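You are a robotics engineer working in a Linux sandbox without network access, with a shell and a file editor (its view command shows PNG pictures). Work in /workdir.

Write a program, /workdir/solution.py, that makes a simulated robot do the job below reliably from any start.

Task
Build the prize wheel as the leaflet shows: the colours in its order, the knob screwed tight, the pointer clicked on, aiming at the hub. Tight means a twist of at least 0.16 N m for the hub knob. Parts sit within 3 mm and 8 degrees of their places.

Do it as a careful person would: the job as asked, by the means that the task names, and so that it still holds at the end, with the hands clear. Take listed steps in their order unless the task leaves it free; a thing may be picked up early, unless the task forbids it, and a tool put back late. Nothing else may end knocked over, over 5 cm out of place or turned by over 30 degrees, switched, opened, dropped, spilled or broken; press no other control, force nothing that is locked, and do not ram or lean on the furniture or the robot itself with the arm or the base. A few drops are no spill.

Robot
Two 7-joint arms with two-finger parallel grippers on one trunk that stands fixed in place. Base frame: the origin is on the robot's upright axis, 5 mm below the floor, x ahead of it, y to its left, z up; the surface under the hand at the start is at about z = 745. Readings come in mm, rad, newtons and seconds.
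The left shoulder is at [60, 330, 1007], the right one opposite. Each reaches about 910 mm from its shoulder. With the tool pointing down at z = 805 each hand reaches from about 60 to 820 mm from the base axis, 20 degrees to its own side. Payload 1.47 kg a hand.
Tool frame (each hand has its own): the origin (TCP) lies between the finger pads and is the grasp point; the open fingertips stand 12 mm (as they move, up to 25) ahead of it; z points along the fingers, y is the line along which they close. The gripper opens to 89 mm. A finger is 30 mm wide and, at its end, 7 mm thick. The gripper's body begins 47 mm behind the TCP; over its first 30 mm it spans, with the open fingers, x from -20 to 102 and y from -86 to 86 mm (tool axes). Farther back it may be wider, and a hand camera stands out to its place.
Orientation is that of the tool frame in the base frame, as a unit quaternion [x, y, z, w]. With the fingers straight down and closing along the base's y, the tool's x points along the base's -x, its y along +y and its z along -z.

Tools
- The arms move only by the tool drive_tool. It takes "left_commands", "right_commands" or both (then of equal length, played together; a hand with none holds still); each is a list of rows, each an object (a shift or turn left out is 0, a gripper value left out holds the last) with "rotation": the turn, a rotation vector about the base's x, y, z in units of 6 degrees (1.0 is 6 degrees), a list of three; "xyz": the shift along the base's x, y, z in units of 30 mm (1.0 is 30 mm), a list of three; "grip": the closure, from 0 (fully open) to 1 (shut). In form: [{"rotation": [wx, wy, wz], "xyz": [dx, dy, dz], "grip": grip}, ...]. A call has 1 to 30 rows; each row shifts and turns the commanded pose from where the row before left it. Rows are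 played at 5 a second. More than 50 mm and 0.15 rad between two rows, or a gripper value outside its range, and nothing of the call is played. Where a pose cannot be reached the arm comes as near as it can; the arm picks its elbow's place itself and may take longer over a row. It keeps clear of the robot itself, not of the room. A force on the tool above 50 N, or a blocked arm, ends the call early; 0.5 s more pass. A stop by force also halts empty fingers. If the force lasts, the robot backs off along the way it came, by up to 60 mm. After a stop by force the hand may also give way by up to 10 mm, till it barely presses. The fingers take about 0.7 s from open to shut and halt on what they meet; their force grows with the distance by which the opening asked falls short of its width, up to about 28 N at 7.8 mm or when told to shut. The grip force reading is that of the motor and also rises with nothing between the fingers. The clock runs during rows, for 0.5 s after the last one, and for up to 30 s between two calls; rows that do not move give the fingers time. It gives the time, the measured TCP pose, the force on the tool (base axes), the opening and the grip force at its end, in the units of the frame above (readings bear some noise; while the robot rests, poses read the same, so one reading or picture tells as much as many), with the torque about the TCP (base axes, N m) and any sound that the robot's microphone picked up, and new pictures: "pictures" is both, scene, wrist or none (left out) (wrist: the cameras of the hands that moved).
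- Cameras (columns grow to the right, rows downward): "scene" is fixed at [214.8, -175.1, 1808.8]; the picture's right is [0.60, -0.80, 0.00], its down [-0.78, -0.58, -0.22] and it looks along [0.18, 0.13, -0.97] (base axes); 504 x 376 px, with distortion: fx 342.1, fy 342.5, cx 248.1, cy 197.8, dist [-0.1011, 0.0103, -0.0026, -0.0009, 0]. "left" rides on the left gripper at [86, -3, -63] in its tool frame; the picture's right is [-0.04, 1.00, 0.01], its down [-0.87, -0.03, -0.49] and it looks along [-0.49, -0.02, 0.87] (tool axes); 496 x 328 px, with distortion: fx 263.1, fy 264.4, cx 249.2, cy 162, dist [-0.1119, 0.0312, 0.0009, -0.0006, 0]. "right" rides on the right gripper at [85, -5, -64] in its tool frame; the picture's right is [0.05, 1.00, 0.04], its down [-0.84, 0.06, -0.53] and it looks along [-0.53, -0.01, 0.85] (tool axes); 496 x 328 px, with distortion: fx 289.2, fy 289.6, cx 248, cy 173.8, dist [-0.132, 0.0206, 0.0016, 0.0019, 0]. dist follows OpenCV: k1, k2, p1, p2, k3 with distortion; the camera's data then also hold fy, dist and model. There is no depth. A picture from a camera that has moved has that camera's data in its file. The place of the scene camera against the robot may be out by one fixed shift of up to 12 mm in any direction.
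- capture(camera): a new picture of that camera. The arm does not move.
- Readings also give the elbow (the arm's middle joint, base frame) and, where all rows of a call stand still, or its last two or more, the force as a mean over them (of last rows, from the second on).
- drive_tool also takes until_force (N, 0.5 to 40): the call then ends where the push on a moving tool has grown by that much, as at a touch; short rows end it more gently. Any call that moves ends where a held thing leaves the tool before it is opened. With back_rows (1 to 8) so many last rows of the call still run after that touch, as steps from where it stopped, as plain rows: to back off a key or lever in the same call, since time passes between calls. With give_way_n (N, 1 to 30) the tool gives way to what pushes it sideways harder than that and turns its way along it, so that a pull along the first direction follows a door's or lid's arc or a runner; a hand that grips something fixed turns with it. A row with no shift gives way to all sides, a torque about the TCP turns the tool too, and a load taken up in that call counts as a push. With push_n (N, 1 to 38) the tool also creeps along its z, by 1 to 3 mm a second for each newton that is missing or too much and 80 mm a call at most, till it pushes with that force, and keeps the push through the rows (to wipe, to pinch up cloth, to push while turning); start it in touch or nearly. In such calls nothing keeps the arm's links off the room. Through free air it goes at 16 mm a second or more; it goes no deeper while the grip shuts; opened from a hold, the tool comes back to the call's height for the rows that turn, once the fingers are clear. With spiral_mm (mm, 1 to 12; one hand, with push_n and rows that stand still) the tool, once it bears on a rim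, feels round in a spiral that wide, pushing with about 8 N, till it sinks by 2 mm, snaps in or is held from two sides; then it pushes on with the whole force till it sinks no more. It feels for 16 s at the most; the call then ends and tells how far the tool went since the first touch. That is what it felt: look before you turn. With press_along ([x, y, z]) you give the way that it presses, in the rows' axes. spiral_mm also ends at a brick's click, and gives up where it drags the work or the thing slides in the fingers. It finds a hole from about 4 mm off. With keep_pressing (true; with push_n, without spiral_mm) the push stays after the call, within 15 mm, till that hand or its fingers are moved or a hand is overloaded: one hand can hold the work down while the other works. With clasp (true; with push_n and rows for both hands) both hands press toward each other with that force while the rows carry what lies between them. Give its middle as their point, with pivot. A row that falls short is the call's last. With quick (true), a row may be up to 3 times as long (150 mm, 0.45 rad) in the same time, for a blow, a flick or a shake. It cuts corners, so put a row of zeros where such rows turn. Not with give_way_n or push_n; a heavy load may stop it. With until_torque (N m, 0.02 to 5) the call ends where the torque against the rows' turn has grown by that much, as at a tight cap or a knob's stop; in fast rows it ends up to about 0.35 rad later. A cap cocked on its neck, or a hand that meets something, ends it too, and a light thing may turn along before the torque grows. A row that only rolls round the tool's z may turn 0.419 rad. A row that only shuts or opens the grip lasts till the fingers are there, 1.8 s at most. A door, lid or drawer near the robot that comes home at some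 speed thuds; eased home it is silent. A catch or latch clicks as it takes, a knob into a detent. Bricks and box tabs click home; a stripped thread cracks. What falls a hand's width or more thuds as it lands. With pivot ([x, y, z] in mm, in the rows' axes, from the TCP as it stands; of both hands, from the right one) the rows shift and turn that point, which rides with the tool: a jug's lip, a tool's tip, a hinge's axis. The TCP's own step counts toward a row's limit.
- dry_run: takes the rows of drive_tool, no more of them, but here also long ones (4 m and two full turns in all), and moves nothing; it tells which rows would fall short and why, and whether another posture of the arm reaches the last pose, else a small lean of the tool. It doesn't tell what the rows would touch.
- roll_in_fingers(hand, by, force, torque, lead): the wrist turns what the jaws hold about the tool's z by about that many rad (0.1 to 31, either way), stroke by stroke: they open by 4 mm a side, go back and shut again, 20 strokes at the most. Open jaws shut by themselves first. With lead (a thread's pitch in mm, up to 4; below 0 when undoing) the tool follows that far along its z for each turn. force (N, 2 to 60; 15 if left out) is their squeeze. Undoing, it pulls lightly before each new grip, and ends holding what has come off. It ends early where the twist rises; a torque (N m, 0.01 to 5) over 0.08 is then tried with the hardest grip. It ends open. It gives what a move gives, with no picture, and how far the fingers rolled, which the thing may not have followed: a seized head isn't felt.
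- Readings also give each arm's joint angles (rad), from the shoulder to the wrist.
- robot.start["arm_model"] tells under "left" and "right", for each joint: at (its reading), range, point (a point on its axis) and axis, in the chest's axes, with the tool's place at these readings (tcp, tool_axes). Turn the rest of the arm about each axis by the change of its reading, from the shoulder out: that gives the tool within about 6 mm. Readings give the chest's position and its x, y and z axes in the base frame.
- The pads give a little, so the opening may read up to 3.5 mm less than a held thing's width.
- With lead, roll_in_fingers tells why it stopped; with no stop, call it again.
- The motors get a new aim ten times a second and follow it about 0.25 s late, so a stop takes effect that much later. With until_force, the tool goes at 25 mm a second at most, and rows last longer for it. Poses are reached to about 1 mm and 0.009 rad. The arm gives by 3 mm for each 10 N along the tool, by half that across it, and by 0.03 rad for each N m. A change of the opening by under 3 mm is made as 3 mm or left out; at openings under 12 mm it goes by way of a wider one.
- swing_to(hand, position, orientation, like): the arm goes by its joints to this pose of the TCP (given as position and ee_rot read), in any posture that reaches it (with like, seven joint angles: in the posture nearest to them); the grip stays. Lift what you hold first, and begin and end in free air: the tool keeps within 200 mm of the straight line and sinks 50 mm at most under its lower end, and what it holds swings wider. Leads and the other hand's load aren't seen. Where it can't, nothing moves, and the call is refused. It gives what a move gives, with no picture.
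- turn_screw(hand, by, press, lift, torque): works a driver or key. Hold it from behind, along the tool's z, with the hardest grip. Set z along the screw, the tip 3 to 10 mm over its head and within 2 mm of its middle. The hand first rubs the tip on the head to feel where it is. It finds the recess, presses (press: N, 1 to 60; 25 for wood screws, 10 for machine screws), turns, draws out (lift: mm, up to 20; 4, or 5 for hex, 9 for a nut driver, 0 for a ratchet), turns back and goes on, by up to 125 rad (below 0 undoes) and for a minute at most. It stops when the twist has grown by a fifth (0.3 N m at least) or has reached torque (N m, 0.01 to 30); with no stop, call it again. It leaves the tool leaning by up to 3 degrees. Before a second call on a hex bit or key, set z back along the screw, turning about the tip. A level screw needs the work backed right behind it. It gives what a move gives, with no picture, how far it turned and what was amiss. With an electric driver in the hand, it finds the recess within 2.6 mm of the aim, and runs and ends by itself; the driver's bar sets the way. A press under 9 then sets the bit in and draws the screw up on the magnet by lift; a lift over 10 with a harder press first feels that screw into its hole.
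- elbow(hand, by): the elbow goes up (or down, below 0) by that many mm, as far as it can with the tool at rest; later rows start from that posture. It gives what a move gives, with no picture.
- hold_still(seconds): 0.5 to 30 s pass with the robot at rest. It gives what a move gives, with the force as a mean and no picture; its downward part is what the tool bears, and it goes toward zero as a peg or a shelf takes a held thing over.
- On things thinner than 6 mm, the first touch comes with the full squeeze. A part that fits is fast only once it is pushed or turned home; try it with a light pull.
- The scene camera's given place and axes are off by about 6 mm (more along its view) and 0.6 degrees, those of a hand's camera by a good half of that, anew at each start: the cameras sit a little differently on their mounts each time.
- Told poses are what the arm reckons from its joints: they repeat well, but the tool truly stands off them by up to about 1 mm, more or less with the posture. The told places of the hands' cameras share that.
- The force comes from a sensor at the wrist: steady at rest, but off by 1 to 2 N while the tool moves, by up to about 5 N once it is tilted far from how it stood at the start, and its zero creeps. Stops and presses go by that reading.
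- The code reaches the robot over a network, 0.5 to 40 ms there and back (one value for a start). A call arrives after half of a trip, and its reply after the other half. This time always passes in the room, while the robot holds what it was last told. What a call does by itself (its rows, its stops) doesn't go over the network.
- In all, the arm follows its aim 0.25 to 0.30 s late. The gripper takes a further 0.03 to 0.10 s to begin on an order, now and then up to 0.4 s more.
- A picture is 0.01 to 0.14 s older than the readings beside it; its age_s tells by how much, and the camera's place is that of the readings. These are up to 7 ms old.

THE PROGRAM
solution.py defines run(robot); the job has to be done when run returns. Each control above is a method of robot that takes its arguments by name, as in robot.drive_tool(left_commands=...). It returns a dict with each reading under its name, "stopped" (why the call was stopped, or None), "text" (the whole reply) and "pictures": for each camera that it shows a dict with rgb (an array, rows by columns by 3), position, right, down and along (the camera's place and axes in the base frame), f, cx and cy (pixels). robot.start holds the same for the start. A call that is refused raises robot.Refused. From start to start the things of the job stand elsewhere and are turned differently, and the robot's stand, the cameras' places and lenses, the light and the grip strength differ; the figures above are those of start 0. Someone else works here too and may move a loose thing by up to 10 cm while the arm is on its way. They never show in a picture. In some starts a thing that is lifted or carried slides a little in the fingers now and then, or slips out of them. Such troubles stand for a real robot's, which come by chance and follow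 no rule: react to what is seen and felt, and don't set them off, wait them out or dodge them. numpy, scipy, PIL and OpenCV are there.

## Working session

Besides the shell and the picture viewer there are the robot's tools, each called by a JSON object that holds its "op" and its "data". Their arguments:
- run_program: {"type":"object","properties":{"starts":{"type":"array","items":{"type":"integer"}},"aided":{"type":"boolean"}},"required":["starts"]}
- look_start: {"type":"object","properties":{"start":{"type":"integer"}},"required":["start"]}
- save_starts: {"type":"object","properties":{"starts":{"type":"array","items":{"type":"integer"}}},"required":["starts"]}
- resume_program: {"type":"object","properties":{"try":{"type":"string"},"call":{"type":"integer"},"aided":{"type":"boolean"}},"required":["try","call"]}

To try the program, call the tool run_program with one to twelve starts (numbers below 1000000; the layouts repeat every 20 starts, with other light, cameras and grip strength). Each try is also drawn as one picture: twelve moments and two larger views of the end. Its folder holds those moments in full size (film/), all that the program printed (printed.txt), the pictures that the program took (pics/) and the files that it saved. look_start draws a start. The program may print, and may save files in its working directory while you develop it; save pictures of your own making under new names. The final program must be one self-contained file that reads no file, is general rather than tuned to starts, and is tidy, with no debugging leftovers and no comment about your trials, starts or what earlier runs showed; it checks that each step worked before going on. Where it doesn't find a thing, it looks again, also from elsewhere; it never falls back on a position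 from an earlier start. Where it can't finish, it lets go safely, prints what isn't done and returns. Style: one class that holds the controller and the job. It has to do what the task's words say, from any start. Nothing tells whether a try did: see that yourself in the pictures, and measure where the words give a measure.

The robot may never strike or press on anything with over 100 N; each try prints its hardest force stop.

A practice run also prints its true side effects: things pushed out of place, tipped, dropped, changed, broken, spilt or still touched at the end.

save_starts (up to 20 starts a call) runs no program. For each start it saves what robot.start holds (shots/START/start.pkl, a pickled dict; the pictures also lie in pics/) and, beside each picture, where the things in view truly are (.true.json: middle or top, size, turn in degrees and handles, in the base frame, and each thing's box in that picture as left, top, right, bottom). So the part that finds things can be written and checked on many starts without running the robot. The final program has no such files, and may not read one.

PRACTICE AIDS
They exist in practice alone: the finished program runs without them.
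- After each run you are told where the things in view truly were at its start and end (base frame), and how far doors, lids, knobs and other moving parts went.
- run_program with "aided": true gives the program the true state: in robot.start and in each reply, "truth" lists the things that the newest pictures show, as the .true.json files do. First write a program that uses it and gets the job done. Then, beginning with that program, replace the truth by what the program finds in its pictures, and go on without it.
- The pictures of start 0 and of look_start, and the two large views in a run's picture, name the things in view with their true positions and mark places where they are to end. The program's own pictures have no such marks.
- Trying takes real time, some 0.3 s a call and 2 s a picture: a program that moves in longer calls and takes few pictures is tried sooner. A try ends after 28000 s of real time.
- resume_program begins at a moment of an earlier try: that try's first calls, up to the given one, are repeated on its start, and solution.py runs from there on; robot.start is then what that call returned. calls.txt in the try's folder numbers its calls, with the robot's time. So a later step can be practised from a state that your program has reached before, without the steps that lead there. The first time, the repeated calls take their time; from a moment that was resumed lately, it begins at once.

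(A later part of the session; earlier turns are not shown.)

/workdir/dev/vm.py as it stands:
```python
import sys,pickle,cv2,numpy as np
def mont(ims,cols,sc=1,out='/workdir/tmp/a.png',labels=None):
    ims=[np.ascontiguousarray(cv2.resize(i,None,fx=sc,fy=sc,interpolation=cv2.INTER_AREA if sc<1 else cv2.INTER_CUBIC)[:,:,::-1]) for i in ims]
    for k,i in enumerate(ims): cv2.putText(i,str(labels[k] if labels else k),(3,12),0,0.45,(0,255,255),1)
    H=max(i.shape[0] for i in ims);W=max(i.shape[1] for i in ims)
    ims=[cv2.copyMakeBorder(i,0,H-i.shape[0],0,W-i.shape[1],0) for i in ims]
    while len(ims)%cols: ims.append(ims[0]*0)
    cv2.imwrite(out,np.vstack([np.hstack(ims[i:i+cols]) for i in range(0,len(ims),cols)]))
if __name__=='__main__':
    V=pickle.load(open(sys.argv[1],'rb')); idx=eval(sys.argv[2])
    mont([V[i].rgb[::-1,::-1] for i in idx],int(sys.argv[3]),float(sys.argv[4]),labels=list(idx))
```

```bash
cd /workdir && cat src/20_sight.py src/30_fit.py src/40_spot.py
```

```text
    # ------------------------------------------------------------------ cameras

    def capture(self, hand):
        return self.make_view(hand, self.robot.capture(camera=hand)["pictures"][hand])

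    def make_view(self, hand, picture):
        axes = Rotation.from_matrix(np.array([picture["right"], picture["down"], picture["along"]]).T)
        told = frame(picture["position"], axes.as_rotvec())
        self.mounts[hand].append(steps_of(inv(self.tool(hand)) @ told))
        view = Record(hand=hand, told=told, tool=self.tool(hand), opening=self.opening(hand),
                      focal=np.array([picture["f"], picture.get("fy", picture["f"])]),
                      centre=np.array([picture["cx"], picture["cy"]]),
                      distortion=np.array(picture.get("dist", np.zeros(5)), float), rgb=picture["rgb"],
                      smooth=cv2.GaussianBlur(picture["rgb"].astype(np.float32), (0, 0), 0.6))
        view.free = self.open_sight(view)
        return view

    def mount(self, hand):
        """The hand camera's pose in the tool frame."""
        mean = np.mean(self.mounts[hand], axis=0)
        return frame(mean[:3], mean[3:]) @ self.camera_error[hand]

    def eye(self, view):
        return view.told @ self.camera_error[view.hand]

    @staticmethod
    def lens(view, points):
        """Pixels of points that are given in the camera's frame."""
        depth = np.maximum(points[..., 2], 1.0)
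        x, y = points[..., 0] / depth, points[..., 1] / depth
        k1, k2, p1, p2, k3 = view.distortion
        r = x * x + y * y
        gain = 1 + r * (k1 + r * (k2 + r * k3))
        bent = np.stack([x * gain + 2 * p1 * x * y + p2 * (r + 2 * x * x),
                         y * gain + p1 * (r + 2 * y * y) + 2 * p2 * x * y], -1)
        return np.where((r < 2.4)[..., None], bent * view.focal + view.centre, -99.0)

    def project(self, view, points):
        return self.lens(view, carry(inv(self.eye(view)), points))

    @staticmethod
    def in_frame(view, pixels, border=3):
        return ((pixels > border) & (pixels < np.array(view.rgb.shape[1::-1]) - 1 - border)).all(-1)

    @staticmethod
    def finger_blocks(opening, margin):
        """Each finger's thin end, its thicker root and its links as ranges of the tool's x, y and z."""
        tip, inner = fingertip(opening), opening / 2
        parts = [(9.0, 7.0, tip - 8, tip), (15.0, 7.0, tip - 22, tip - 6), (15.0, 15.0, tip - 48, tip - 20),
                 (17.0, 36.0, tip - 80, tip - 46)]
        return [((-wide - margin, wide + margin), sorted((side * (inner - margin), side * (inner + thick + margin))),
                 (back - margin, front + margin)) for side in (1, -1) for wide, thick, back, front in parts]

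    def open_sight(self, view, margin=2.0):
        """A mask of the pixels that the hand's own fingers leave free."""
        mask = np.ones(view.rgb.shape[:2], np.uint8)
        for ranges in self.finger_blocks(view.opening, margin):
            pixels = self.project(view, carry(view.tool, block(*ranges)))
            pixels = pixels[(pixels != -99).all(1)]
            if len(pixels) > 2:
                cv2.fillConvexPoly(mask, cv2.convexHull(np.round(pixels).astype(np.int32)), 0)
        return mask

    def flatten(self, view, plane, xs, ys):
        """The picture as it falls on a grid in a plane's x and y, and where it is valid."""
        pixels = self.project(view, carry(plane, np.stack([*np.meshgrid(xs, ys), np.zeros((len(ys), len(xs)))], -1)))
        valid = self.in_frame(view, pixels, 1) & (sample(self.open_sight(view, 5.0), pixels) > 0)
        return sample(view.rgb.astype(np.float32), pixels), valid

    # ------------------------------------------------------------------ fitting edges

    @staticmethod
    def make_shape(solids, rims=(), gap=2.0):
        """Points along a part's edges with the faces that meet there, and its solids' planes."""
        rows, planes = [], []

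        def add_edge(start, end, face, other_face, sharp):
            count = max(1, round(norm(end - start) / gap))
            for share in (np.arange(count) + 0.5) / count:
                rows.append(np.r_[start + share * (end - start), (end - start) / count, face, other_face, sharp])

        for corners in solids:
            hull = ConvexHull(corners)
            planes.append(np.unique(hull.equations.round(6), axis=0))
            for facet, neighbours in enumerate(hull.neighbors):
                for corner, neighbour in enumerate(neighbours):
                    face, other_face = hull.equations[[facet, neighbour], :3]
                    if neighbour > facet and face @ other_face < 1 - 1e-6:
                        ends = corners[np.delete(hull.simplices[facet], corner)]
                        add_edge(*ends, face, other_face, face @ other_face < 0.85)
        for rim in rims:
            for start, end in zip(rim, np.roll(rim, -1, 0)):
                add_edge(start, end, *[np.sign(start[2]) * UP] * 2, True)
        rows = np.array(rows)
        return Record(at=rows[:, :3], along=rows[:, 3:6], face=rows[:, 6:9], other_face=rows[:, 9:12],
                      sharp=rows[:, 12] > 0, planes=planes, solids=solids, corners=np.concatenate(solids + list(rims)))

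    @staticmethod
    def hidden(planes, points, eye, grow=-0.15):
        """Which points are hidden from the eye by convex solids."""
        covered = np.zeros(len(points), bool)
        for solid in planes:
            here = points @ solid[:, :3].T + solid[:, 3] - grow
            change = here - (solid[:, :3] @ eye + solid[:, 3] - grow)
            share = here / np.where(abs(change) < 1e-9, 1e-9, change)
            entry = np.where(change >= 0, share, 0).max(1, initial=0)
            covered |= entry < np.where(change < 0, share, 1).min(1, initial=1)
        return covered

    def visible_edges(self, body, view, others):
        """The indices of a body's edge points that a view shows."""
        shape, pose, eye = self.shapes[body.kind], place_of(body, view), self.eye(view)[:3, 3]
        toward = carry(inv(pose), eye) / self.size - shape.at
        front, other_front = (shape.face * toward).sum(1) > 0, (shape.other_face * toward).sum(1) > 0
        index = np.flatnonzero((front ^ other_front) | (front & shape.sharp))
        pixels = self.project(view, carry(pose, self.size * shape.at[index]))
        index = index[self.in_frame(view, pixels) & (sample(view.free, pixels[None])[0] > 0)]
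        for other in others:
            back = inv(place_of(other, view))
            points = carry(back @ pose, self.size * shape.at[index]) / self.size
            index = index[~self.hidden(self.shapes[other.kind].planes, points, carry(back, eye) / self.size)]
        return index

    def measure_edges(self, body, view, index, reach):
        """Seeks the picture's edge across each edge point, up to reach pixels away."""
        shape, seen = self.shapes[body.kind], inv(self.eye(view)) @ place_of(body, view)
        points = carry(seen, self.size * shape.at[index])
        pixels = self.lens(view, points)
        slopes = np.stack([(self.lens(view, points + 0.01 * axis) - pixels) / 0.01 for axis in np.eye(3)], -1)
        along = np.einsum("nij,nj->ni", slopes, shape.along[index] @ seen[:3, :3].T)
        length = norm(along, axis=1) + 1e-9
        along /= length[:, None]
        across = along[:, ::-1] * (1, -1)
        steps = np.arange(-reach - 1, reach + 1.1, 0.5)
        line = pixels[:, None] + steps[:, None] * across[:, None]
        profile = sum(sample(view.smooth, line + shift * along[:, None]) for shift in (-1.5, 0, 1.5)) / 3
        slope = norm(profile[:, 2:] - profile[:, :-2], axis=2)
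        before, middle, after, steps = slope[:, :-2], slope[:, 1:-1], slope[:, 2:], steps[2:-2]
        appeal = ((middle >= before) & (middle > after)) * np.sqrt(middle) * np.exp(-(steps / reach) ** 2)
        best = np.arange(len(index)), appeal.argmax(1)
        before, middle, after = before[best], middle[best], after[best]
        strength = np.clip((middle - 2.5) / 5, 0, 1) * (appeal[best] > 0)
        offset = steps[best[1]] + 0.25 * (before - after) / np.minimum(before - 2 * middle + after, -1e-6)
        return Record(points=points, pull=np.einsum("ni,nij->nj", across, slopes), strength=strength,
                      offset=np.where(strength > 0, offset, 0), share=np.minimum(length / 3, 1))

    def fit(self, bodies, views, reach=8.0, behind=(), calibrate=False):
        """Moves the bodies until their edges lie on those of the pictures, and rates each from 0 to 1.

        The unknowns are the camera's error, the kit's size, each view's shift and each body's pose.
        """
        hand, size, first = views[0].hand, self.size, 7 + 3 * len(views)
        slack = np.r_[np.r_[CAMERA_SLACK, self.size_slack] * (1 if calibrate else 1e-5),
                      [ARM_SLACK] * 3 * len(views), np.concatenate([body.slack for body in bodies])]
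        shown = {}
        for turn, reach in enumerate(np.r_[np.geomspace(reach, 2, 3 + int(4 * np.log2(reach / 2))), 2]):
            off_guess = np.r_[steps_of(self.camera_error[hand]) * calibrate, self.size - size, np.zeros(3 * len(views)),
                              np.concatenate([steps_between(body.guess, body.pose) for body in bodies])]
            normal, pull = np.diag(slack ** -2), -off_guess / slack ** 2
            for b, body in enumerate(bodies):
                matched = body.seen = 0
                for v, view in enumerate(views):
                    if turn % 3 == 0:
                        shown[b, v] = self.visible_edges(body, view, [*bodies, *behind])
                    if len(shown[b, v]) < 4:
                        continue
                    edges = self.measure_edges(body, view, shown[b, v], reach)
                    axes = (inv(view.tool if body.held else np.eye(4)) @ self.eye(view))[:3, :3]
                    arms = self.shapes[body.kind].at[shown[b, v]] @ body.pose[:3, :3].T
                    push = edges.pull @ axes.T
                    rows = np.zeros((len(arms), len(slack)))
                    rows[:, :7] = np.c_[-edges.pull, np.cross(edges.pull, edges.points), (push * arms).sum(1)]
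                    rows[:, 7 + 3 * v:10 + 3 * v] = push * (not body.held)
                    rows[:, first + 6 * b:first + 6 * b + 6] = np.c_[push, self.size * np.cross(arms, push)]
                    weight = edges.share * edges.strength / (1 + (edges.offset / (0.35 * reach)) ** 2)
                    weight *= min(1, 150 / edges.share.sum()) / EDGE_SLACK ** 2
                    normal += rows.T @ (rows * weight[:, None])
                    pull += rows.T @ (weight * edges.offset)
                    matched += edges.share @ (edges.strength * np.exp(-0.5 * edges.offset ** 2))
                    body.seen += edges.share.sum()
                body.score = matched / (body.seen + 3)
            change = np.linalg.solve(normal, pull)
            if calibrate:
                self.camera_error[hand] = self.camera_error[hand] @ frame(change[:3], change[3:6])
                self.size += change[6]
            for body, step in zip(bodies, change[first:].reshape(-1, 6)):
                body.pose = nudged(body.pose, step[:3], step[3:])
        return bodies[0]

    # ------------------------------------------------------------------ spotting parts

    def ground_map(self, view, height):
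        """A view flattened on a level plane, with its edges as complex numbers of doubled direction."""
        eye = self.eye(view)
        middle = eye[:2, 3] + eye[:2, 2] * (height - eye[2, 3]) / eye[2, 2]
        span = np.arange(-1, 1, MAP_PITCH / np.clip(1.1 * (eye[2, 3] - height), 240, 390))
        xs, ys = middle[:, None] + MAP_PITCH * (np.arange(len(span)) - len(span) / 2)
        image, valid = self.flatten(view, frame(height * UP), xs, ys)
        soft = cv2.GaussianBlur(image, (0, 0), 0.8).astype(np.uint8)
        dx, dy = (cv2.Sobel(soft, cv2.CV_32F, *order) for order in ((1, 0), (0, 1)))
        doubled = ((dx + 1j * dy) ** 2).sum(-1)
        strength = np.clip(np.sqrt(abs(doubled)) / 50, 0, 1) * (cv2.Canny(soft, 14, 22, L2gradient=True) > 0)
        strength *= cv2.erode(valid.astype(np.uint8), np.ones((3, 3), np.uint8))
        return Record(at=np.dstack([*np.meshgrid(xs, ys), np.full(valid.shape, height)]), rgb=soft, valid=valid,
                      edges=strength * doubled / (abs(doubled) + 1e-6), eye=eye[:3, 3], view=view,
                      light=np.percentile(view.rgb.max(2), 70), matches={})

    def match_outline(self, ground, kind):
        """For each cell, how well the part's outline fits there, at which turn, and the tint of its core."""
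        shape, (core_y, core_radius) = self.shapes[kind], CORE[kind]
        low = shape.sharp & (abs(shape.along[:, 2]) < 0.01) & (shape.at[:, 2] < BASE_TOP)
        points = (shape.at[low, :2] @ (1, 1j) - 1j * core_y) * self.size / MAP_PITCH
        normals = shape.along[low, :2] @ (1j, -1)
        blur, half = 1.0 + 0.035 * abs(points).mean(), int(abs(points).max()) + 2
        field = cv2.GaussianBlur(np.dstack([ground.edges.real, ground.edges.imag]).astype(np.float32), (0, 0), blur)
        field *= 3.2 * blur / np.maximum(1, 3.2 * blur * norm(field, axis=2, keepdims=True))
        field = cv2.copyMakeBorder(field, half, half, half, half, cv2.BORDER_CONSTANT)
        best, best_turn = np.full(ground.valid.shape, -1.0), np.zeros(ground.valid.shape)
        for turn in np.arange(0, PERIOD.get(kind, 2 * np.pi), 3 * blur / half):
            cells = points * np.exp(1j * turn) + (half + 0.5) * (1 + 1j)
            stencil = np.zeros((2 * half + 1, 2 * half + 1), np.complex64)
            np.add.at(stencil, (cells.imag.astype(int), cells.real.astype(int)),
                      (normals * np.exp(1j * turn)) ** 2 / abs(normals) / abs(normals).sum())
            score = cv2.matchTemplate(field, np.dstack([stencil.real, stencil.imag]), cv2.TM_CCORR)
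            best_turn[score > best] = turn
            best = np.maximum(best, score)
        core = cv2.medianBlur(ground.rgb, 2 * round(core_radius / MAP_PITCH) + 1)
        return best * ground.valid, best_turn, tint_of(core, ground.light)

    def tint_gap(self, tint, name):
        return norm((tint - self.tints[name]) / TINTS[name][1], axis=-1)

    def core_of(self, name, pose):
        return carry(pose, (0, CORE[kind_of(name)][0] * self.size, 10))

    def spot(self, name, grounds):
        """Places where the maps show the part, the likeliest first, but for those of its lookalikes."""
        kind, found = kind_of(name), []
        for ground in grounds:
            if (kind, self.size) not in ground.matches:
                ground.matches[kind, self.size] = self.match_outline(ground, kind)
            outline, turns, tints = ground.matches[kind, self.size]
            score = outline - 0.025 * self.tint_gap(tints, name) ** 2
            for cell in map(tuple, peaks(score, 0.25, 21)):
                if self.leaflet is None or not self.hidden(self.leaflet.planes, ground.at[cell][None], ground.eye)[0]:
                    pose = frame(ground.at[cell], turns[cell] * UP) @ frame(-self.core_of(name, np.eye(4)))
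                    found.append(Record(at=ground.at[cell], pose=pose, score=score[cell], tint=tints[cell], eye=ground.eye))
        for other in {"wedge": COLOURS, "ring": ["disc"]}.get(kind, []):
            if other != name and other in self.poses:
                found = [seen for seen in found if norm((seen.at - self.core_of(other, self.poses[other]))[:2]) > 32]
        return self.distinct(found)

    @staticmethod
    def distinct(sightings):
        kept = []
        for seen in sorted(sightings, key=lambda seen: -seen.score):
            if all(norm((seen.at - other.at)[:2]) > 32 for other in kept):
                kept.append(seen)
        return kept
```

```bash
cd /workdir && cat src/50_look.py; cat dev/log.py dev/data.py build.sh py
```

```text
    # ------------------------------------------------------------------ looking about

    def look(self, hand, point, distance, yaw=None, lean=(0, 0, 0), unlike=()):
        """A picture of a point, taken near the given yaw and lean, and from another side than some views."""
        point, options = np.array(point, float), []
        yaw = self.coordinates(hand)[6] if yaw is None else yaw
        outward, mount = unit(np.cross(point - self.shoulder[hand], UP)), self.mount(hand)
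        for turn, stretch in product(radians(np.arange(0, 360, 15)), radians([0, 10, 20, 30, 40])):
            attitude = frame(turn=lean + stretch * outward) @ spin(yaw + turn) @ FINGERS_DOWN
            ray = (attitude @ mount)[:3, :3] @ (0, -0.07, 1)
            pose = frame(point - distance * ray - (attitude @ mount)[:3, 3]) @ attitude
            if self.in_reach(hand, pose):
                sameness = sum(max(0, 0.62 - norm(ray - unit(point - view.told[:3, 3]))) for view in unlike)
                options.append((2.5 * stretch + abs(self.coordinates(hand, pose)[6] - yaw) + 6 * sameness, pose))
        for _, pose in sorted(options, key=lambda option: option[0]):
            points = self.hand_points(pose, FULL_OPENING)
            if self.clear_of_leaflet(points) and self.gap_to_parts(points) > 14 and points[:, 2].min() > self.board + 25:
                self.travel(hand, pose, opening=FULL_OPENING)
                return self.capture(hand)
        raise RuntimeError(f"the {hand} hand cannot get a view of {point.round()}")

    def scan(self, hand, sweep):
        """Maps of the hand's side of the table; each sweep looks from other places."""
        side, swing = SIDE[hand], spin(radians((0, 35, -35)[sweep % 3]))
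        stations = [(400, 380), (600, 420), (600, 160), (400, 100)]
        views = [self.look(hand, (x + 50 * (sweep % 3), side * y, self.board), 375, side * np.pi / 2 + yaw_of(swing),
                           carry(swing, (-side * radians(20), 0, 0))) for x, y in stations]
        return [self.ground_map(view, self.board + 7) for view in views]

    def note_leads(self, hand, grounds):
        """Notes where the maps show the hand's loose parts."""
        loose = [name for name in TINTS if hand_for(name) == hand and name not in self.built]
        for name in loose:
            self.poses.pop(name, None)
        if hand == "right":
            wedges = self.distinct([seen for name in loose for seen in self.spot(name, grounds) if seen.score > 0.4])
            wedges = wedges[:len(loose)]
            gaps = np.array([self.tint_gap(seen.tint, name) for seen in wedges for name in loose])
            for wedge, colour in zip(*linear_sum_assignment(gaps.reshape(-1, len(loose)) ** 2)):
                self.poses[loose[colour]] = wedges[wedge].pose
                self.tints[loose[colour]] = (wedges[wedge].tint + TINTS[loose[colour]][0]) / 2
        for name in loose:
            sightings = self.spot(name, grounds)[:3]
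            self.leads[name] = [seen.at for seen in sightings]
            if sightings:
                self.poses[name] = sightings[0].pose

    def calibrate(self, hand):
        """Finds the camera's true place on the hand, the kit's size and the stand from views all round it."""
        side, centre = SIDE[hand], carry(self.poses["stand"], (0, 15, 30))
        heading, views = bearing(centre - self.shoulder[hand]), []
        for yaw, aside, inward, distance in ((100, 0, -5, 350), (35, 0, 12, 190), (125, 20, -5, 180),
                                             (215, 0, -22, 190), (300, -20, -5, 180), (250, 0, -10, 320)):
            lean = carry(spin(heading), radians([side * aside, inward, 0]))
            views.append(self.look(hand, centre, distance, heading + side * radians(yaw), lean))
        stand = make_body("stand", self.poses["stand"], (20, 20, 10, 1e-4, 1e-4, 0.3))
        self.fit([stand], views[::5], 14)
        for reach in (16, 6):
            self.fit([stand], views, reach, calibrate=True)
        if stand.score < 0.65:
            self.camera_error[hand] = np.eye(4)
            return False
        self.poses["stand"], self.board, self.size_slack = stand.pose, stand.pose[2, 3], 0.002
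        return True

    def survey(self):
        """Finds the stand, calibrates both cameras on it, reads the leaflet and notes the loose parts."""
        for sweep in range(3):
            grounds, sightings = {hand: self.scan(hand, sweep) for hand in SIDE}, []
            for self.size in (0.98, 1.1, 1.04):
                sightings += self.spot("stand", grounds["left"][2:] + grounds["right"][2:])
            for seen in self.distinct(sightings)[:2]:
                self.poses["stand"], self.size, self.size_slack = seen.pose, 1.04, 0.05
                if self.calibrate("right") and self.calibrate("left"):
                    self.read_leaflet()
                    for hand in SIDE:
                        self.note_leads(hand, [self.ground_map(ground.view, self.board + 7) for ground in grounds[hand]])
                    return
        raise RuntimeError("the stand was not found")

    def rest_poses(self, name, seen):
        """Ways in which a part may lie on the line of sight on which it was spotted."""
        upright = spin(yaw_of(seen.pose))
        heights = [0, -10] + [17, 35] * int(norm((seen.at - self.poses["stand"][:3, 3])[:2]) < 120)
        rests = [(height, upright) for height in heights]
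        rests += [(height + 7, frame(turn=carry(spin(turn), (0.3, 0, 0))) @ upright)
                  for height in heights[1::2] for turn in radians(np.arange(0, 360, 60))]
        if name == "pointer":
            rests += [(height, spin(turn) @ rest) for height in heights for turn in radians(np.arange(0, 360, 45))
                      for rest in POINTER_LYING + [upright]]
        ray = (seen.at - seen.eye) / (seen.at - seen.eye)[2]
        return [frame(seen.at + ray * (self.board + height + 10 - seen.at[2])) @ rest
                @ frame(-self.core_of(name, np.eye(4))) for height, rest in rests]

    def fit_loose(self, name, seen, views):
        """The pose that suits the views best; a part that lies nearly level is taken to be level."""
        kind, behind, poses = kind_of(name), self.wheel_bodies(), self.rest_poses(name, seen)
        for reach, kept in ((11, 6), (8, 3), (4, 1)):
            bodies = [self.fit([make_body(kind, pose, (8, 8, 6, 0.2, 0.2, 0.4))], views, reach, behind) for pose in poses]
            bodies.sort(key=lambda body: -body.score)
            poses = [body.pose for body in bodies[:kept]]
            if name == "pointer":
                poses += [pose @ POINTER_FLIPPED for pose in poses]
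        free = bodies[0]
        pose = nudged(free.pose, turn=-tipping(free.pose[:3, 2]))
        pose = nudged(pose, self.core_of(name, free.pose) - self.core_of(name, pose))
        level = self.fit([make_body(kind, pose, (8, 8, 6, 1e-4, 1e-4, 0.4))], views, 4, behind)
        return level if tilt_of(free.pose) < radians(7) and level.score > free.score - 0.04 else free

    def examine(self, hand, name, point):
        """Locates a loose part near a point from two sides; false where it isn't there."""
        views, extra = [], 40 * (name == "disc")
        while len(views) < 2:
            views.append(self.look(hand, point, (200, 155)[len(views)] + extra, unlike=views))
            sightings = [seen for seen in self.spot(name, [self.ground_map(views[-1], point[2])])
                         if norm(seen.at - point) < (140, 30)[len(views) - 1]]
            if not sightings:
                return False
            seen = max(sightings, key=lambda seen: seen.score - norm(seen.at - point) / 600)
            point = seen.at
        body = self.fit_loose(name, seen, views)
        if body.score > 0.55:
            self.poses[name], self.leads[name] = body.pose, [self.core_of(name, body.pose)]
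        return body.score > 0.55

    def find(self, name):
        hand = hand_for(name)
        for sweep in range(4):
            if sweep:
                self.note_leads(hand, self.scan(hand, sweep - 1))
            if any(self.examine(hand, name, point) for point in self.leads[name]):
                return
        raise RuntimeError(f"the {name} was not found")

    # ------------------------------------------------------------------ the leaflet

    def place_leaflet(self, view):
        """Places the leaflet by the two drawings of the finished wheel, where many hues meet."""
        ground = self.ground_map(view, self.board + 30)
        a, b = tint_of(ground.rgb).transpose(2, 0, 1)[:2]
        mean_a, mean_b, aa, bb, ab = (cv2.GaussianBlur(field, (0, 0), 9) for field in (a, b, a * a, b * b, a * b))
        variety = np.maximum((aa - mean_a ** 2) * (bb - mean_b ** 2) - (ab - mean_a * mean_b) ** 2, 0) ** 0.25
        cells, best = list(map(tuple, peaks(variety * ground.valid, 0.22, 31))), -np.inf
        for left, right in product(cells, cells):
            across, middle = ground.at[left] - ground.at[right], (ground.at[left] + ground.at[right]) / 2
            yaw = bearing(across) - np.pi / 2
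            score = min(variety[left], variety[right]) - abs(norm(across) - 196) / 400 - middle[0] / 4000
            if abs(norm(across) - 196) < 28 and abs(yaw) < radians(30) and score > best:
                best, pose = score, frame(middle, yaw * UP) @ frame((-28, 0, -40))
                self.leaflet = Record(pose=pose, middle=middle, planes=[ConvexHull(carry(pose, EASEL)).equations],
                                      drawing=frame(ground.at[right], yaw * UP) @ SHEET)
        return best > -np.inf

    def read_colours(self, view, wheel, radius):
        """The colours of a wheel's six sectors, clockwise from its y axis."""
        patch = [(r * np.sin(a), r * np.cos(a), 0) for r in np.linspace(0.5, 0.85, 8) * radius
                 for a in np.linspace(-0.3, 0.3, 9)]
        pixels = self.project(view, [carry(wheel @ spin(-k * np.pi / 3), patch) for k in range(6)])
        tints = tint_of(np.median(sample(view.smooth, pixels), axis=1))[:, :2]
        known = np.array([TINTS[name][0][:2] for name in COLOURS])
        tints, known = tints - tints.mean(0), known - known.mean(0)
        order = linear_sum_assignment(tints @ known.T, maximize=True)[1]
        likeness = (tints * known[order]).sum() / (norm(tints) * norm(known) + 1e-9)
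        return [COLOURS[k] for k in order] if likeness > 0.9 else []

    def read_drawing(self, view):
        """The order in the drawing of the wheel from above."""
        grid = np.arange(-60.0, 61.0)
        image, valid = self.flatten(view, self.leaflet.drawing, grid, grid)
        ink = valid & (norm(np.log((image + 8) / (np.median(image, axis=(0, 1)) + 8)), axis=2) > 0.4)
        ink = cv2.morphologyEx(ink.astype(np.uint8), cv2.MORPH_CLOSE, np.ones((5, 5), np.uint8))
        _, radius, _, (column, row) = cv2.minMaxLoc(cv2.distanceTransform(ink, cv2.DIST_L2, 5))
        wheel = self.leaflet.drawing @ frame((grid[column], grid[row], 0))
        return self.read_colours(view, wheel, radius) if 21 < radius < 35 else []

    def read_leaflet(self):
        """Reads the order of the colours until two pictures agree."""
        for aside in (40, -120, 180):
            if not self.place_leaflet(self.look("left", (740, aside, self.board + 70), 470, 0.1, (0, -0.35, 0))):
                continue
            readings = []
            for distance in (340, 270, 300):
                view = self.look("left", self.leaflet.middle, distance, yaw_of(self.leaflet.pose))
                readings.append(self.place_leaflet(view) and self.read_drawing(view))
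                if readings[-1] and readings.count(readings[-1]) > 1:
                    self.order = readings[-1]
                    return
        raise RuntimeError("the leaflet could not be read")


import pickle, time, traceback
np.set_printoptions(precision=1,suppress=True,linewidth=200)
NAMES={'stand':'wheel stand','disc':'wheel disc','ring':'bearing ring','knob':'hub knob','pointer':'wheel pointer'}
NAMES.update({c:c+' prize wedge' for c in ('red','orange','yellow','green','blue','purple')})
def true_size(T): return (T['wheel disc']['size'][0]/176+T['wheel stand']['size'][1]/191.5)/2
def true_centre(name):
    return {'stand':(0,26.1,36),'disc':(0,0,15.4),'ring':(0,0,5.9),'knob':(0,0,10.7),'pointer':(0,-10.2,8.6)}.get(name,(0,-21,13.1))
def true_pose(T,name):
    t=T[NAMES[name]]
    return frame(t['centre'],(0,0,radians(t['yaw'])))@frame(-np.array(true_centre(name))*true_size(T))
def true_leaflet(T):
    L=T['wheel leaflet']; return frame(L['centre'][:2]+[L['foot_top_z'][0]],(0,0,radians(L['yaw']+90)))@frame((-95*L['size'][0]/396,0,0))
def true_error(T,name,pose):
    t=T[NAMES[name]]; per={'disc':60,'ring':1e-6,'knob':1e-6}.get(name,360)
    return np.r_[carry(pose,np.array(true_centre(name))*true_size(T))-t['centre'],wrap(np.degrees(bearing(pose[:3,0]))-t['yaw'],per),np.degrees(tilt_of(pose))-t['tilt']]
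class Spy:
    def __init__(s,r,j): s.r=r; s.j=j; s.start=r.start; s.Refused=r.Refused
    def __getattr__(s,n):
        def call(**k):
            j=s.j; j.calls+=1; r=getattr(s.r,n)(**k)
            for x in r.get('truth') or []: j.T[x['name']]=x
            if n!='capture':
                h=k.get('hand') or ('left' if 'left_commands' in k else 'right')
                ex=[l[:150] for l in r['text'].split('\n') if not l.startswith(('left_','right_','chest','t:','truth','pictures','left joints','right joints'))]
                o={a:b for a,b in k.items() if 'commands' not in a}
                if ex or o: j.log('   ',n,h,o,r[h+'_position'],'F',r[h+'_force'],'M',r[h+'_torque'][2],'w',r[h+'_grip_width'],[e.replace("the force on the tool changed by as much as was asked; the commanded pose now lies on the row's line, as far along as","FORCE") for e in ex])
            return r
        return call
class Dev(PrizeWheelJob):
    def __init__(s,robot):
        s.T={x['name']:x for x in robot.start.get('truth') or []}; s.calls=0; s.f=open('log.txt','w'); s.views=[]; s.fits=[]; s.states={}
        super().__init__(Spy(robot,s))
    def log(s,*a): print('[%d %.0f]'%(s.calls,s.now['t']),*a,file=s.f,flush=True)
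    def err(s,n,pose):
        try: return true_error(s.T,n,pose)
        except KeyError: return pose[:3,3]
    def capture(s,h):
        v=super().capture(h); v.truth={n:s.T[n] for n in s.T if n in NAMES.values()}; v.id=len(s.views); v.call=s.calls; s.views.append(v); return v
    def fit(s,bodies,views,reach=8.0,behind=(),calibrate=False):
        r=super().fit(bodies,views,reach,behind,calibrate); s.last=Record(bodies=bodies,views=[v.id for v in views],behind=behind,reach=reach); return r
    def keep(s,tag,n):
        s.last.tag=tag; s.last.name=n; s.fits.append(s.last); return 'f%d'%(len(s.fits)-1)
    def calibrate(s,h):
        r=super().calibrate(h); s.log('calib',h,r,s.keep('calib','stand'),'%.2f size %.3f'%(s.last.bodies[0].score,s.size),s.err('stand',s.poses['stand']),steps_of(s.camera_error[h])[:3]); return r
    def fit_loose(s,n,seen,views):
        b=super().fit_loose(n,seen,views); s.last.bodies=[b]; s.log('loose',n,s.keep('loose',n),'%.2f'%b.score,'tilt %.0f'%np.degrees(tilt_of(b.pose)),s.err(n,b.pose)); return b
    def track_wheel(s,views,part,*a,**k):
        r=super().track_wheel(views,part,*a,**k); d=steps_between(part.guess,part.pose); d[3:]*=57.3
        s.log('held' if part.held else 'seat',s.cur,s.keep('held' if part.held else 'seat',s.cur),'d',d,*['| %s %.2f n%d %s'%(b.kind,b.score,b.seen,s.err(s.cur if b is part else b.kind,place_of(b,views[-1]))) for b in s.last.bodies]); return r
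    def take(s,h,n,g):
        s.log('take',n,'lean %.0f'%np.degrees(g.lean),'yaw %.0f'%np.degrees(s.coordinates(h,s.poses[n]@g.pose)[6]),'w %.1f'%g.width); super().take(h,n,g)
    def scan(s,h,k): s.log('scan',h,k); return super().scan(h,k)
    def set_down(s,h,p): s.log('SET DOWN',h,p[:3,3]); return super().set_down(h,p)
    def free_hands(s): s.log('SETBACK',traceback.format_exc().strip().split('\n')[-1]); return super().free_hands()
    def state(s): return pickle.dumps({k:v for k,v in s.__dict__.items() if k not in ('robot','f','views','fits','states','shapes','now','last')})
    def install(s,n):
        s.cur=n; s.log('== install',n); s.states[n]=s.state(); super().install(n)
    def dump(s):
        for v in s.views: del v.smooth,v.free; v.rgb=cv2.imencode('.jpg',v.rgb,[cv2.IMWRITE_JPEG_QUALITY,98,cv2.IMWRITE_JPEG_SAMPLING_FACTOR,cv2.IMWRITE_JPEG_SAMPLING_FACTOR_444])[1]
        pickle.dump((s.views,s.fits,s.states,s.state()),open('dump.pkl','wb'))
def run(robot):
    j=Dev(robot)
    try: j.run()
    finally: j.dump()
import sys,glob,pickle,os
sys.path.insert(0,'/workdir/dev')
from sol import *
from vm import mont
np.set_printoptions(precision=2,suppress=True,linewidth=170)
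cv2.setNumThreads(1)
exec(open('/workdir/dev/truepose.py').read())
def runs(sel=None):
    for d in sorted(glob.glob('/workdir/runs/01[01]_*')+['/workdir/runs/009_start22'],key=lambda d:int(d.split('start')[1])):
        s=int(d.split('start')[1])
        if sel is None or s in sel: yield s,pickle.load(open(d+'/views.pkl','rb'))
def job(s):
    r=Record(start=pickle.load(open(f'/workdir/shots/{s%60}/start.pkl','rb')))
    j=PrizeWheelJob(r)
    for h in SIDE: j.make_view(h,r.start['pictures'][h])
    return j
def prep(j,V):
    for v in V:
        v.smooth=cv2.GaussianBlur(v.rgb.astype(np.float32),(0,0),0.6); v.free=j.open_sight(v)
def overlay(j,bodies,v,size=(400,300),behind=(),pad=12,zoom=None):
    uv=np.concatenate([j.project(v,carry(place_of(b,v),j.size*j.shapes[b.kind].at[j.visible_edges(b,v,[*bodies,*behind])])) for b in bodies])
    u0=uv if zoom is None else j.project(v,carry(place_of(bodies[zoom],v),j.size*j.shapes[bodies[zoom].kind].corners))
    if len(u0)<3: u0=np.array([[0,0],[496,328.]])
    lo=u0.min(0)-pad; hi=u0.max(0)+pad; z=min(size/(hi-lo))
    im=cv2.warpAffine(v.rgb,np.array([[z,0,-z*lo[0]],[0,z,-z*lo[1]]]),size,flags=cv2.INTER_CUBIC)
    im=(255*(im/255)**.75).astype(np.uint8)
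    for p in (uv-lo)*z: cv2.circle(im,tuple(np.round(p).astype(int)),1,(0,255,255),-1)
    return im[::-1,::-1]
def set_leaflet(j,T):
    F=true_leaflet(T); j.leaflet=Record(pose=F,planes=[ConvexHull(carry(F,EASEL)).equations])
#!/bin/bash
cd /workdir; cat src/*.py "$@" > solution.py; python3 -m pyflakes solution.py 2>/dev/null | grep -v "redefinition" | head; python3 -c "import ast;ast.parse(open('solution.py').read())"; cat src/*.py > dev/sol.py
#!/bin/bash
cd /workdir; PYTHONPATH=/workdir/dev:$PYTHONPATH OMP_NUM_THREADS=1 OPENBLAS_NUM_THREADS=1 exec python3 "$@"
```

```bash
cd /workdir && ls runs/014_start8; cut -c1-220 runs/014_start8/log.txt | head -90
```

```text
calls.txt
dump.pkl
film
film.png
log.txt
pics
printed.txt
solution.py
[2 0] scan left 0
[12 19] scan right 0
[33 60] calib right True f0 0.85 size 1.073 [ 0.2  0.1 -0.1  0.4  0. ] [-2.5  4.1  3.2]
[46 87] calib left True f1 0.84 size 1.073 [0.2 0.3 0.4 0.3 0. ] [-1.6 -0.3  0.6]
[52 97] == install ring
[56 109] loose ring f2 0.84 tilt 0 [-0.3  0.4  0.8 -0.   0. ]
[56 109] take ring lean 40 yaw 119 w 35.1
[59 114]     drive_tool left {'until_force': 4} [819.4, 82.7, 776.0] F [-0.2, -0.2, 0.1] M 0.03 w 48.8 []
[61 117]     drive_tool left {'until_force': 8} [819.7, 82.7, 787.8] F [-0.3, -0.2, -0.8] M 0.03 w 34.0 []
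[63 122] held ring f3 d [ 0.7  0.2 -0.4  0.   0.   1.9] | ring 0.73 n56 [ 0.3 -0.2  1.3  0.   1.3] | stand 0.95 n185 [0.2 0.3 0.3 0.3 0. ]
[67 125] held ring f4 d [-0.6  0.1 -0.1 -0.  -0.1  0.1] | ring 0.72 n57 [-0.   0.5  0.9 -0.  -1.7] | stand 0.95 n196 [0.2 0.5 0.3 0.3 0. ]
[68 125]     drive_tool left {'until_force': 5} [453.6, -138.7, 806.0] F [-0.9, 0.9, 2.8] M -0.02 w 34.0 []
[74 137] seat ring f5 d [-0.2 -0.4 -0.4  1.4  3.1  0.2] | ring 0.79 n119 [-0.7 -0.1 -0.2  0.   3.4] | stand 0.78 n841 [0.3 0.3 0.2 0.2 0. ]
[78 141] loose ring f6 0.79 tilt 0 [-0.2 -0.   1.2  0.   0. ]
[78 141] take ring lean 0 yaw 253 w 35.1
[82 144]     drive_tool left {'until_force': 4} [458.0, -152.4, 804.1] F [-0.1, -0.3, 0.2] M 0.0 w 48.8 []
[84 148]     drive_tool left {'until_force': 8} [457.5, -152.3, 816.1] F [-1.7, 0.5, -0.3] M -0.01 w 33.6 []
[86 150] held ring f7 d [ 0.4  0.  -0.2  0.   0.2 -0.2] | ring 0.87 n71 [ 0.6  0.7  0.9 -0.   0.5] | stand 0.81 n423 [0.3 0.5 0.3 0.3 0. ]
[94 157] held ring f8 d [-0.4 -0.1 -0.2  0.   0.1 -0.1] | ring 0.88 n71 [ 0.3 -0.3  1.   0.   0.2] | stand 0.85 n398 [0.1 0.3 0.4 0.3 0. ]
[96 158]     drive_tool left {'until_force': 5} [457.1, -152.5, 849.2] F [-0.1, 0.0, -0.9] M 0.0 w 33.6 ['stopped in row 7 (left hand): FORCE th']
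[97 160]     drive_tool left {'push_n': 6, 'spiral_mm': 3, 'press_along': [-0.0, -0.0, -1.0]} [457.7, -151.4, 803.7] F [-6.1, -1.9, 5.8] M -0.08 w 33.6 ['the left tool went since the first touch: [0.6, 1.0, -0.8]']
[98 180]     drive_tool left {'until_force': 5} [457.8, -151.4, 803.7] F [-5.7, -2.8, 8.0] M 0.05 w 33.6 []
[104 189] seat ring f9 d [ 0.4  0.4  0.5 -2.5  3.2 -0.5] | ring 0.85 n121 [-0.2 -0.2  0.8  0.   4.1] | stand 0.83 n919 [0.4 0.5 0.5 0.3 0. ]
[108 194] loose ring f10 0.81 tilt 0 [ 0.  -0.4  1.2 -0.   0. ]
[108 194] take ring lean 0 yaw 252 w 35.1
[111 196]     drive_tool left {'until_force': 4} [458.5, -151.3, 803.9] F [-0.2, 0.2, 0.4] M 0.0 w 48.8 []
[113 198]     drive_tool left {'until_force': 8} [457.9, -151.1, 816.3] F [-2.0, 1.5, -0.3] M -0.02 w 34.0 []
[115 201] held ring f11 d [-0.2  0.2 -0.2  0.1  0.2  0.3] | ring 0.88 n73 [ 0.2 -0.2  1.4  0.   0.4] | stand 0.83 n423 [0.6 0.5 0.5 0.3 0. ]
[117 202] held ring f12 d [ 0.2 -0.2 -0.1  0.   0.1  0.1] | ring 0.89 n71 [0.3 0.7 2.  0.  0.2] | stand 0.85 n405 [0.4 0.5 0.5 0.3 0. ]
[118 202]     drive_tool left {'until_force': 5} [457.4, -151.7, 803.9] F [0.0, -0.2, 0.7] M -0.01 w 34.0 ['stopped in row 18 (left hand): FORCE t']
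[124 213] seat ring f13 d [-0.3 -0.9  0.5 -2.3  2.9 -0.1] | ring 0.86 n122 [ 0.5 -0.3  0.9 -0.   3.7] | stand 0.84 n926 [0.3 0.3 0.5 0.3 0. ]
[128 217] loose ring f14 0.78 tilt 0 [ 0.7 -0.2  1.2  0.   0. ]
[128 217] take ring lean 0 yaw 260 w 35.1
[133 222]     drive_tool left {'until_force': 4} [458.0, -152.4, 804.2] F [0.3, 0.5, 0.4] M 0.0 w 48.8 []
[135 224]     drive_tool left {'until_force': 8} [457.2, -152.3, 816.1] F [0.0, 0.5, -0.6] M -0.01 w 33.6 []
[137 227] held ring f15 d [ 1.9  0.1  0.5  0.   0.8 -0.2] | ring 0.81 n74 [0.8 2.  3.5 0.  0.8] | stand 0.82 n416 [0.7 0.  0.8 0.3 0. ]
[140 229] held ring f16 d [ 0.  -0.1  0.3  0.   0.3  0.1] | ring 0.85 n75 [ 0.5  1.7  3.   0.  -0.7] | stand 0.83 n386 [0.5 0.4 0.5 0.3 0. ]
[148 236]     drive_tool left {'until_force': 5} [457.8, -153.1, 864.0] F [-0.3, 0.6, -1.1] M -0.01 w 33.6 ['stopped in row 4 (left hand): FORCE th']
[149 237]     drive_tool left {'push_n': 6, 'spiral_mm': 3, 'press_along': [-0.0, -0.0, -1.0]} [456.9, -152.1, 806.8] F [-0.2, 0.7, 0.8] M -0.01 w 33.6 ['the left tool went since the first touch: [-0.2, 1.2, -46.8]', 'st
[150 244]     drive_tool left {'until_force': 5} [456.9, -152.1, 806.8] F [0.0, 0.2, 0.5] M -0.01 w 33.6 ['stopped in row 2 (left hand): FORCE th']
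[156 252] seat ring f17 d [-0.9 -0.   0.3 -2.3  2.9 -0.4] | ring 0.86 n122 [-0.1  0.5  0.8 -0.   3.7] | stand 0.81 n925 [0.2 0.6 0.3 0.3 0. ]
[160 256] loose ring f18 0.80 tilt 5 [ 0.4  0.2  1.5 -0.   5.2]
[160 256] take ring lean 0 yaw 112 w 35.1
[163 259]     drive_tool left {'until_force': 4} [458.6, -153.7, 804.0] F [-0.2, 0.3, 0.4] M -0.01 w 48.8 []
[165 262]     drive_tool left {'until_force': 8} [458.8, -153.2, 816.4] F [0.0, 0.3, -0.6] M -0.01 w 34.0 []
[167 264] held ring f19 d [-0.1  0.2  0.1  0.   0.3 -0. ] | ring 0.61 n74 [-0.3 -0.2  1.4 -0.  -4.6] | stand 0.87 n287 [0.2 0.2 0.2 0.3 0. ]
[169 266] held ring f20 d [-0.1  0.2 -0.1  0.   0.  -0.1] | ring 0.63 n73 [-0.3  0.3  1.5 -0.  -4.8] | stand 0.89 n261 [0.2 0.2 0.3 0.2 0. ]
[177 272]     drive_tool left {'until_force': 5} [458.0, -152.2, 805.7] F [-0.1, 0.3, 0.3] M 0.0 w 34.0 ['stopped in row 18 (left hand): FORCE t']
[183 283] seat ring f21 d [-0.3 -0.4 -0.5  0.4  3.1  0.1] | ring 0.80 n116 [-0.7 -0.3 -0.3  0.   3.1] | stand 0.81 n819 [0.4 0.2 0.3 0.3 0. ]
```

```bash
cd /workdir && for s in 9 18; do grep -E "seat|SETBACK|take|loose" runs/014_start$s/log.txt | cut -c1-150 | head -7; done; echo; cut -c1-200 runs/014_start3/log.txt | sed -n '12,40p'
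```

```text
[55 104] loose ring f2 0.85 tilt 19 [ 0.6  0.2  0.2 -0.   1.3]
[55 104] take ring lean 0 yaw 184 w 35.4
[72 129] seat ring f5 d [-0.4  0.6  0.1  2.8  2.7  0. ] | ring 0.75 n115 [ 0.5  0.3 -1.   0.   3.9] | stand 0.76 n867 [ 0.7  0.8 -0.9  0.4  0. ]
[76 133] loose ring f6 0.82 tilt 0 [ 0.  -0.3  0.3 -0.   0. ]
[76 133] take ring lean 0 yaw 26 w 35.4
[93 154] seat ring f9 d [ 0.2  0.6  0.7  3.7  0.1 -0.2] | ring 0.86 n127 [-0.2  0.3 -0.3 -0.   3.7] | stand 0.78 n911 [ 0.5  0.9 -0.7  0.5  0. ]
[97 158] loose ring f10 0.81 tilt 4 [-0.1  0.3 -0.1  0.   3.5]
[55 101] loose ring f2 0.87 tilt 29 [ 0.4  0.8  0.4  0.  -0.3]
[55 101] take ring lean 0 yaw 95 w 32.7
[77 130] seat ring f5 d [ 0.1 -0.4  1.3  4.3  0.1 -0.7] | ring 0.85 n121 [-0.4 -0.3  1.7  0.   4.3] | stand 0.82 n922 [-0.3 -0.2  0.6 -0.2  0. ]
[81 134] loose ring f6 0.82 tilt 6 [-0.9 -0.4  0.2  0.   6.2]
[81 134] take ring lean 0 yaw 215 w 32.7
[110 172] seat ring f9 d [ 0.3 -0.2  0.8 -3.4  2.5 -0.2] | ring 0.89 n114 [ 0.1 -0.2  0.8  0.   4.2] | stand 0.81 n962 [ 0.  -0.2  0.5 -0.3  0. ]
[114 176] loose ring f10 0.87 tilt 5 [-0.1 -0.1  1.4 -0.   5.4]

[76 124]     drive_tool left {'until_force': 5} [404.1, 94.7, 802.9] F [0.1, 0.2, 0.5] M 0.0 w 31.3 ['stopped in row 17 (left hand): FORCE t']
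[82 133] seat ring f5 d [ 0.3 -0.2  0.4  0.8 -1.2  0.5] | ring 0.87 n113 [0.2 0.  1.  0.  1.4] | stand 0.87 n929 [0.1 0.3 0.4 0.3 0. ]
[82 133] == install disc
[85 136]     drive_tool left {} [341.2, 341.6, 892.9] F [0.0, 0.7, 0.3] M -0.02 w 88.4 ['left hand out of reach, approached as far as the arm can: row 4 (row 4: joint 4 at its end (1 is at the shoulde
[85 137] SETBACK RuntimeError: the left hand did not arrive (out of reach)
[93 144]     drive_tool left {} [339.1, 342.1, 892.6] F [0.2, 0.8, 0.9] M -0.05 w 88.7 ['left hand out of reach, approached as far as the arm can: row 5 (row 5: joint 4 at its end (1 is at the shoulde
[93 146] SETBACK RuntimeError: the left hand did not arrive (out of reach)
[101 152]     drive_tool left {} [337.3, 341.2, 891.5] F [0.1, 0.5, 0.8] M -0.02 w 88.4 ['left hand out of reach, approached as far as the arm can: row 5 (row 5: joint 4 at its end (1 is at the should
[101 154] SETBACK RuntimeError: the left hand did not arrive (out of reach)
[109 160]     drive_tool left {} [338.6, 342.3, 891.2] F [0.3, 0.7, 0.4] M -0.03 w 88.7 ['left hand out of reach, approached as far as the arm can: row 5 (row 5: joint 4 at its end (1 is at the should
[109 162] SETBACK RuntimeError: the left hand did not arrive (out of reach)
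[117 168]     drive_tool left {} [338.2, 342.1, 891.9] F [0.0, 0.4, 0.8] M -0.02 w 88.7 ['left hand out of reach, approached as far as the arm can: row 5 (row 5: joint 2, 4 at its end (1 is at the sho
[117 170] SETBACK RuntimeError: the left hand did not arrive (out of reach)
```

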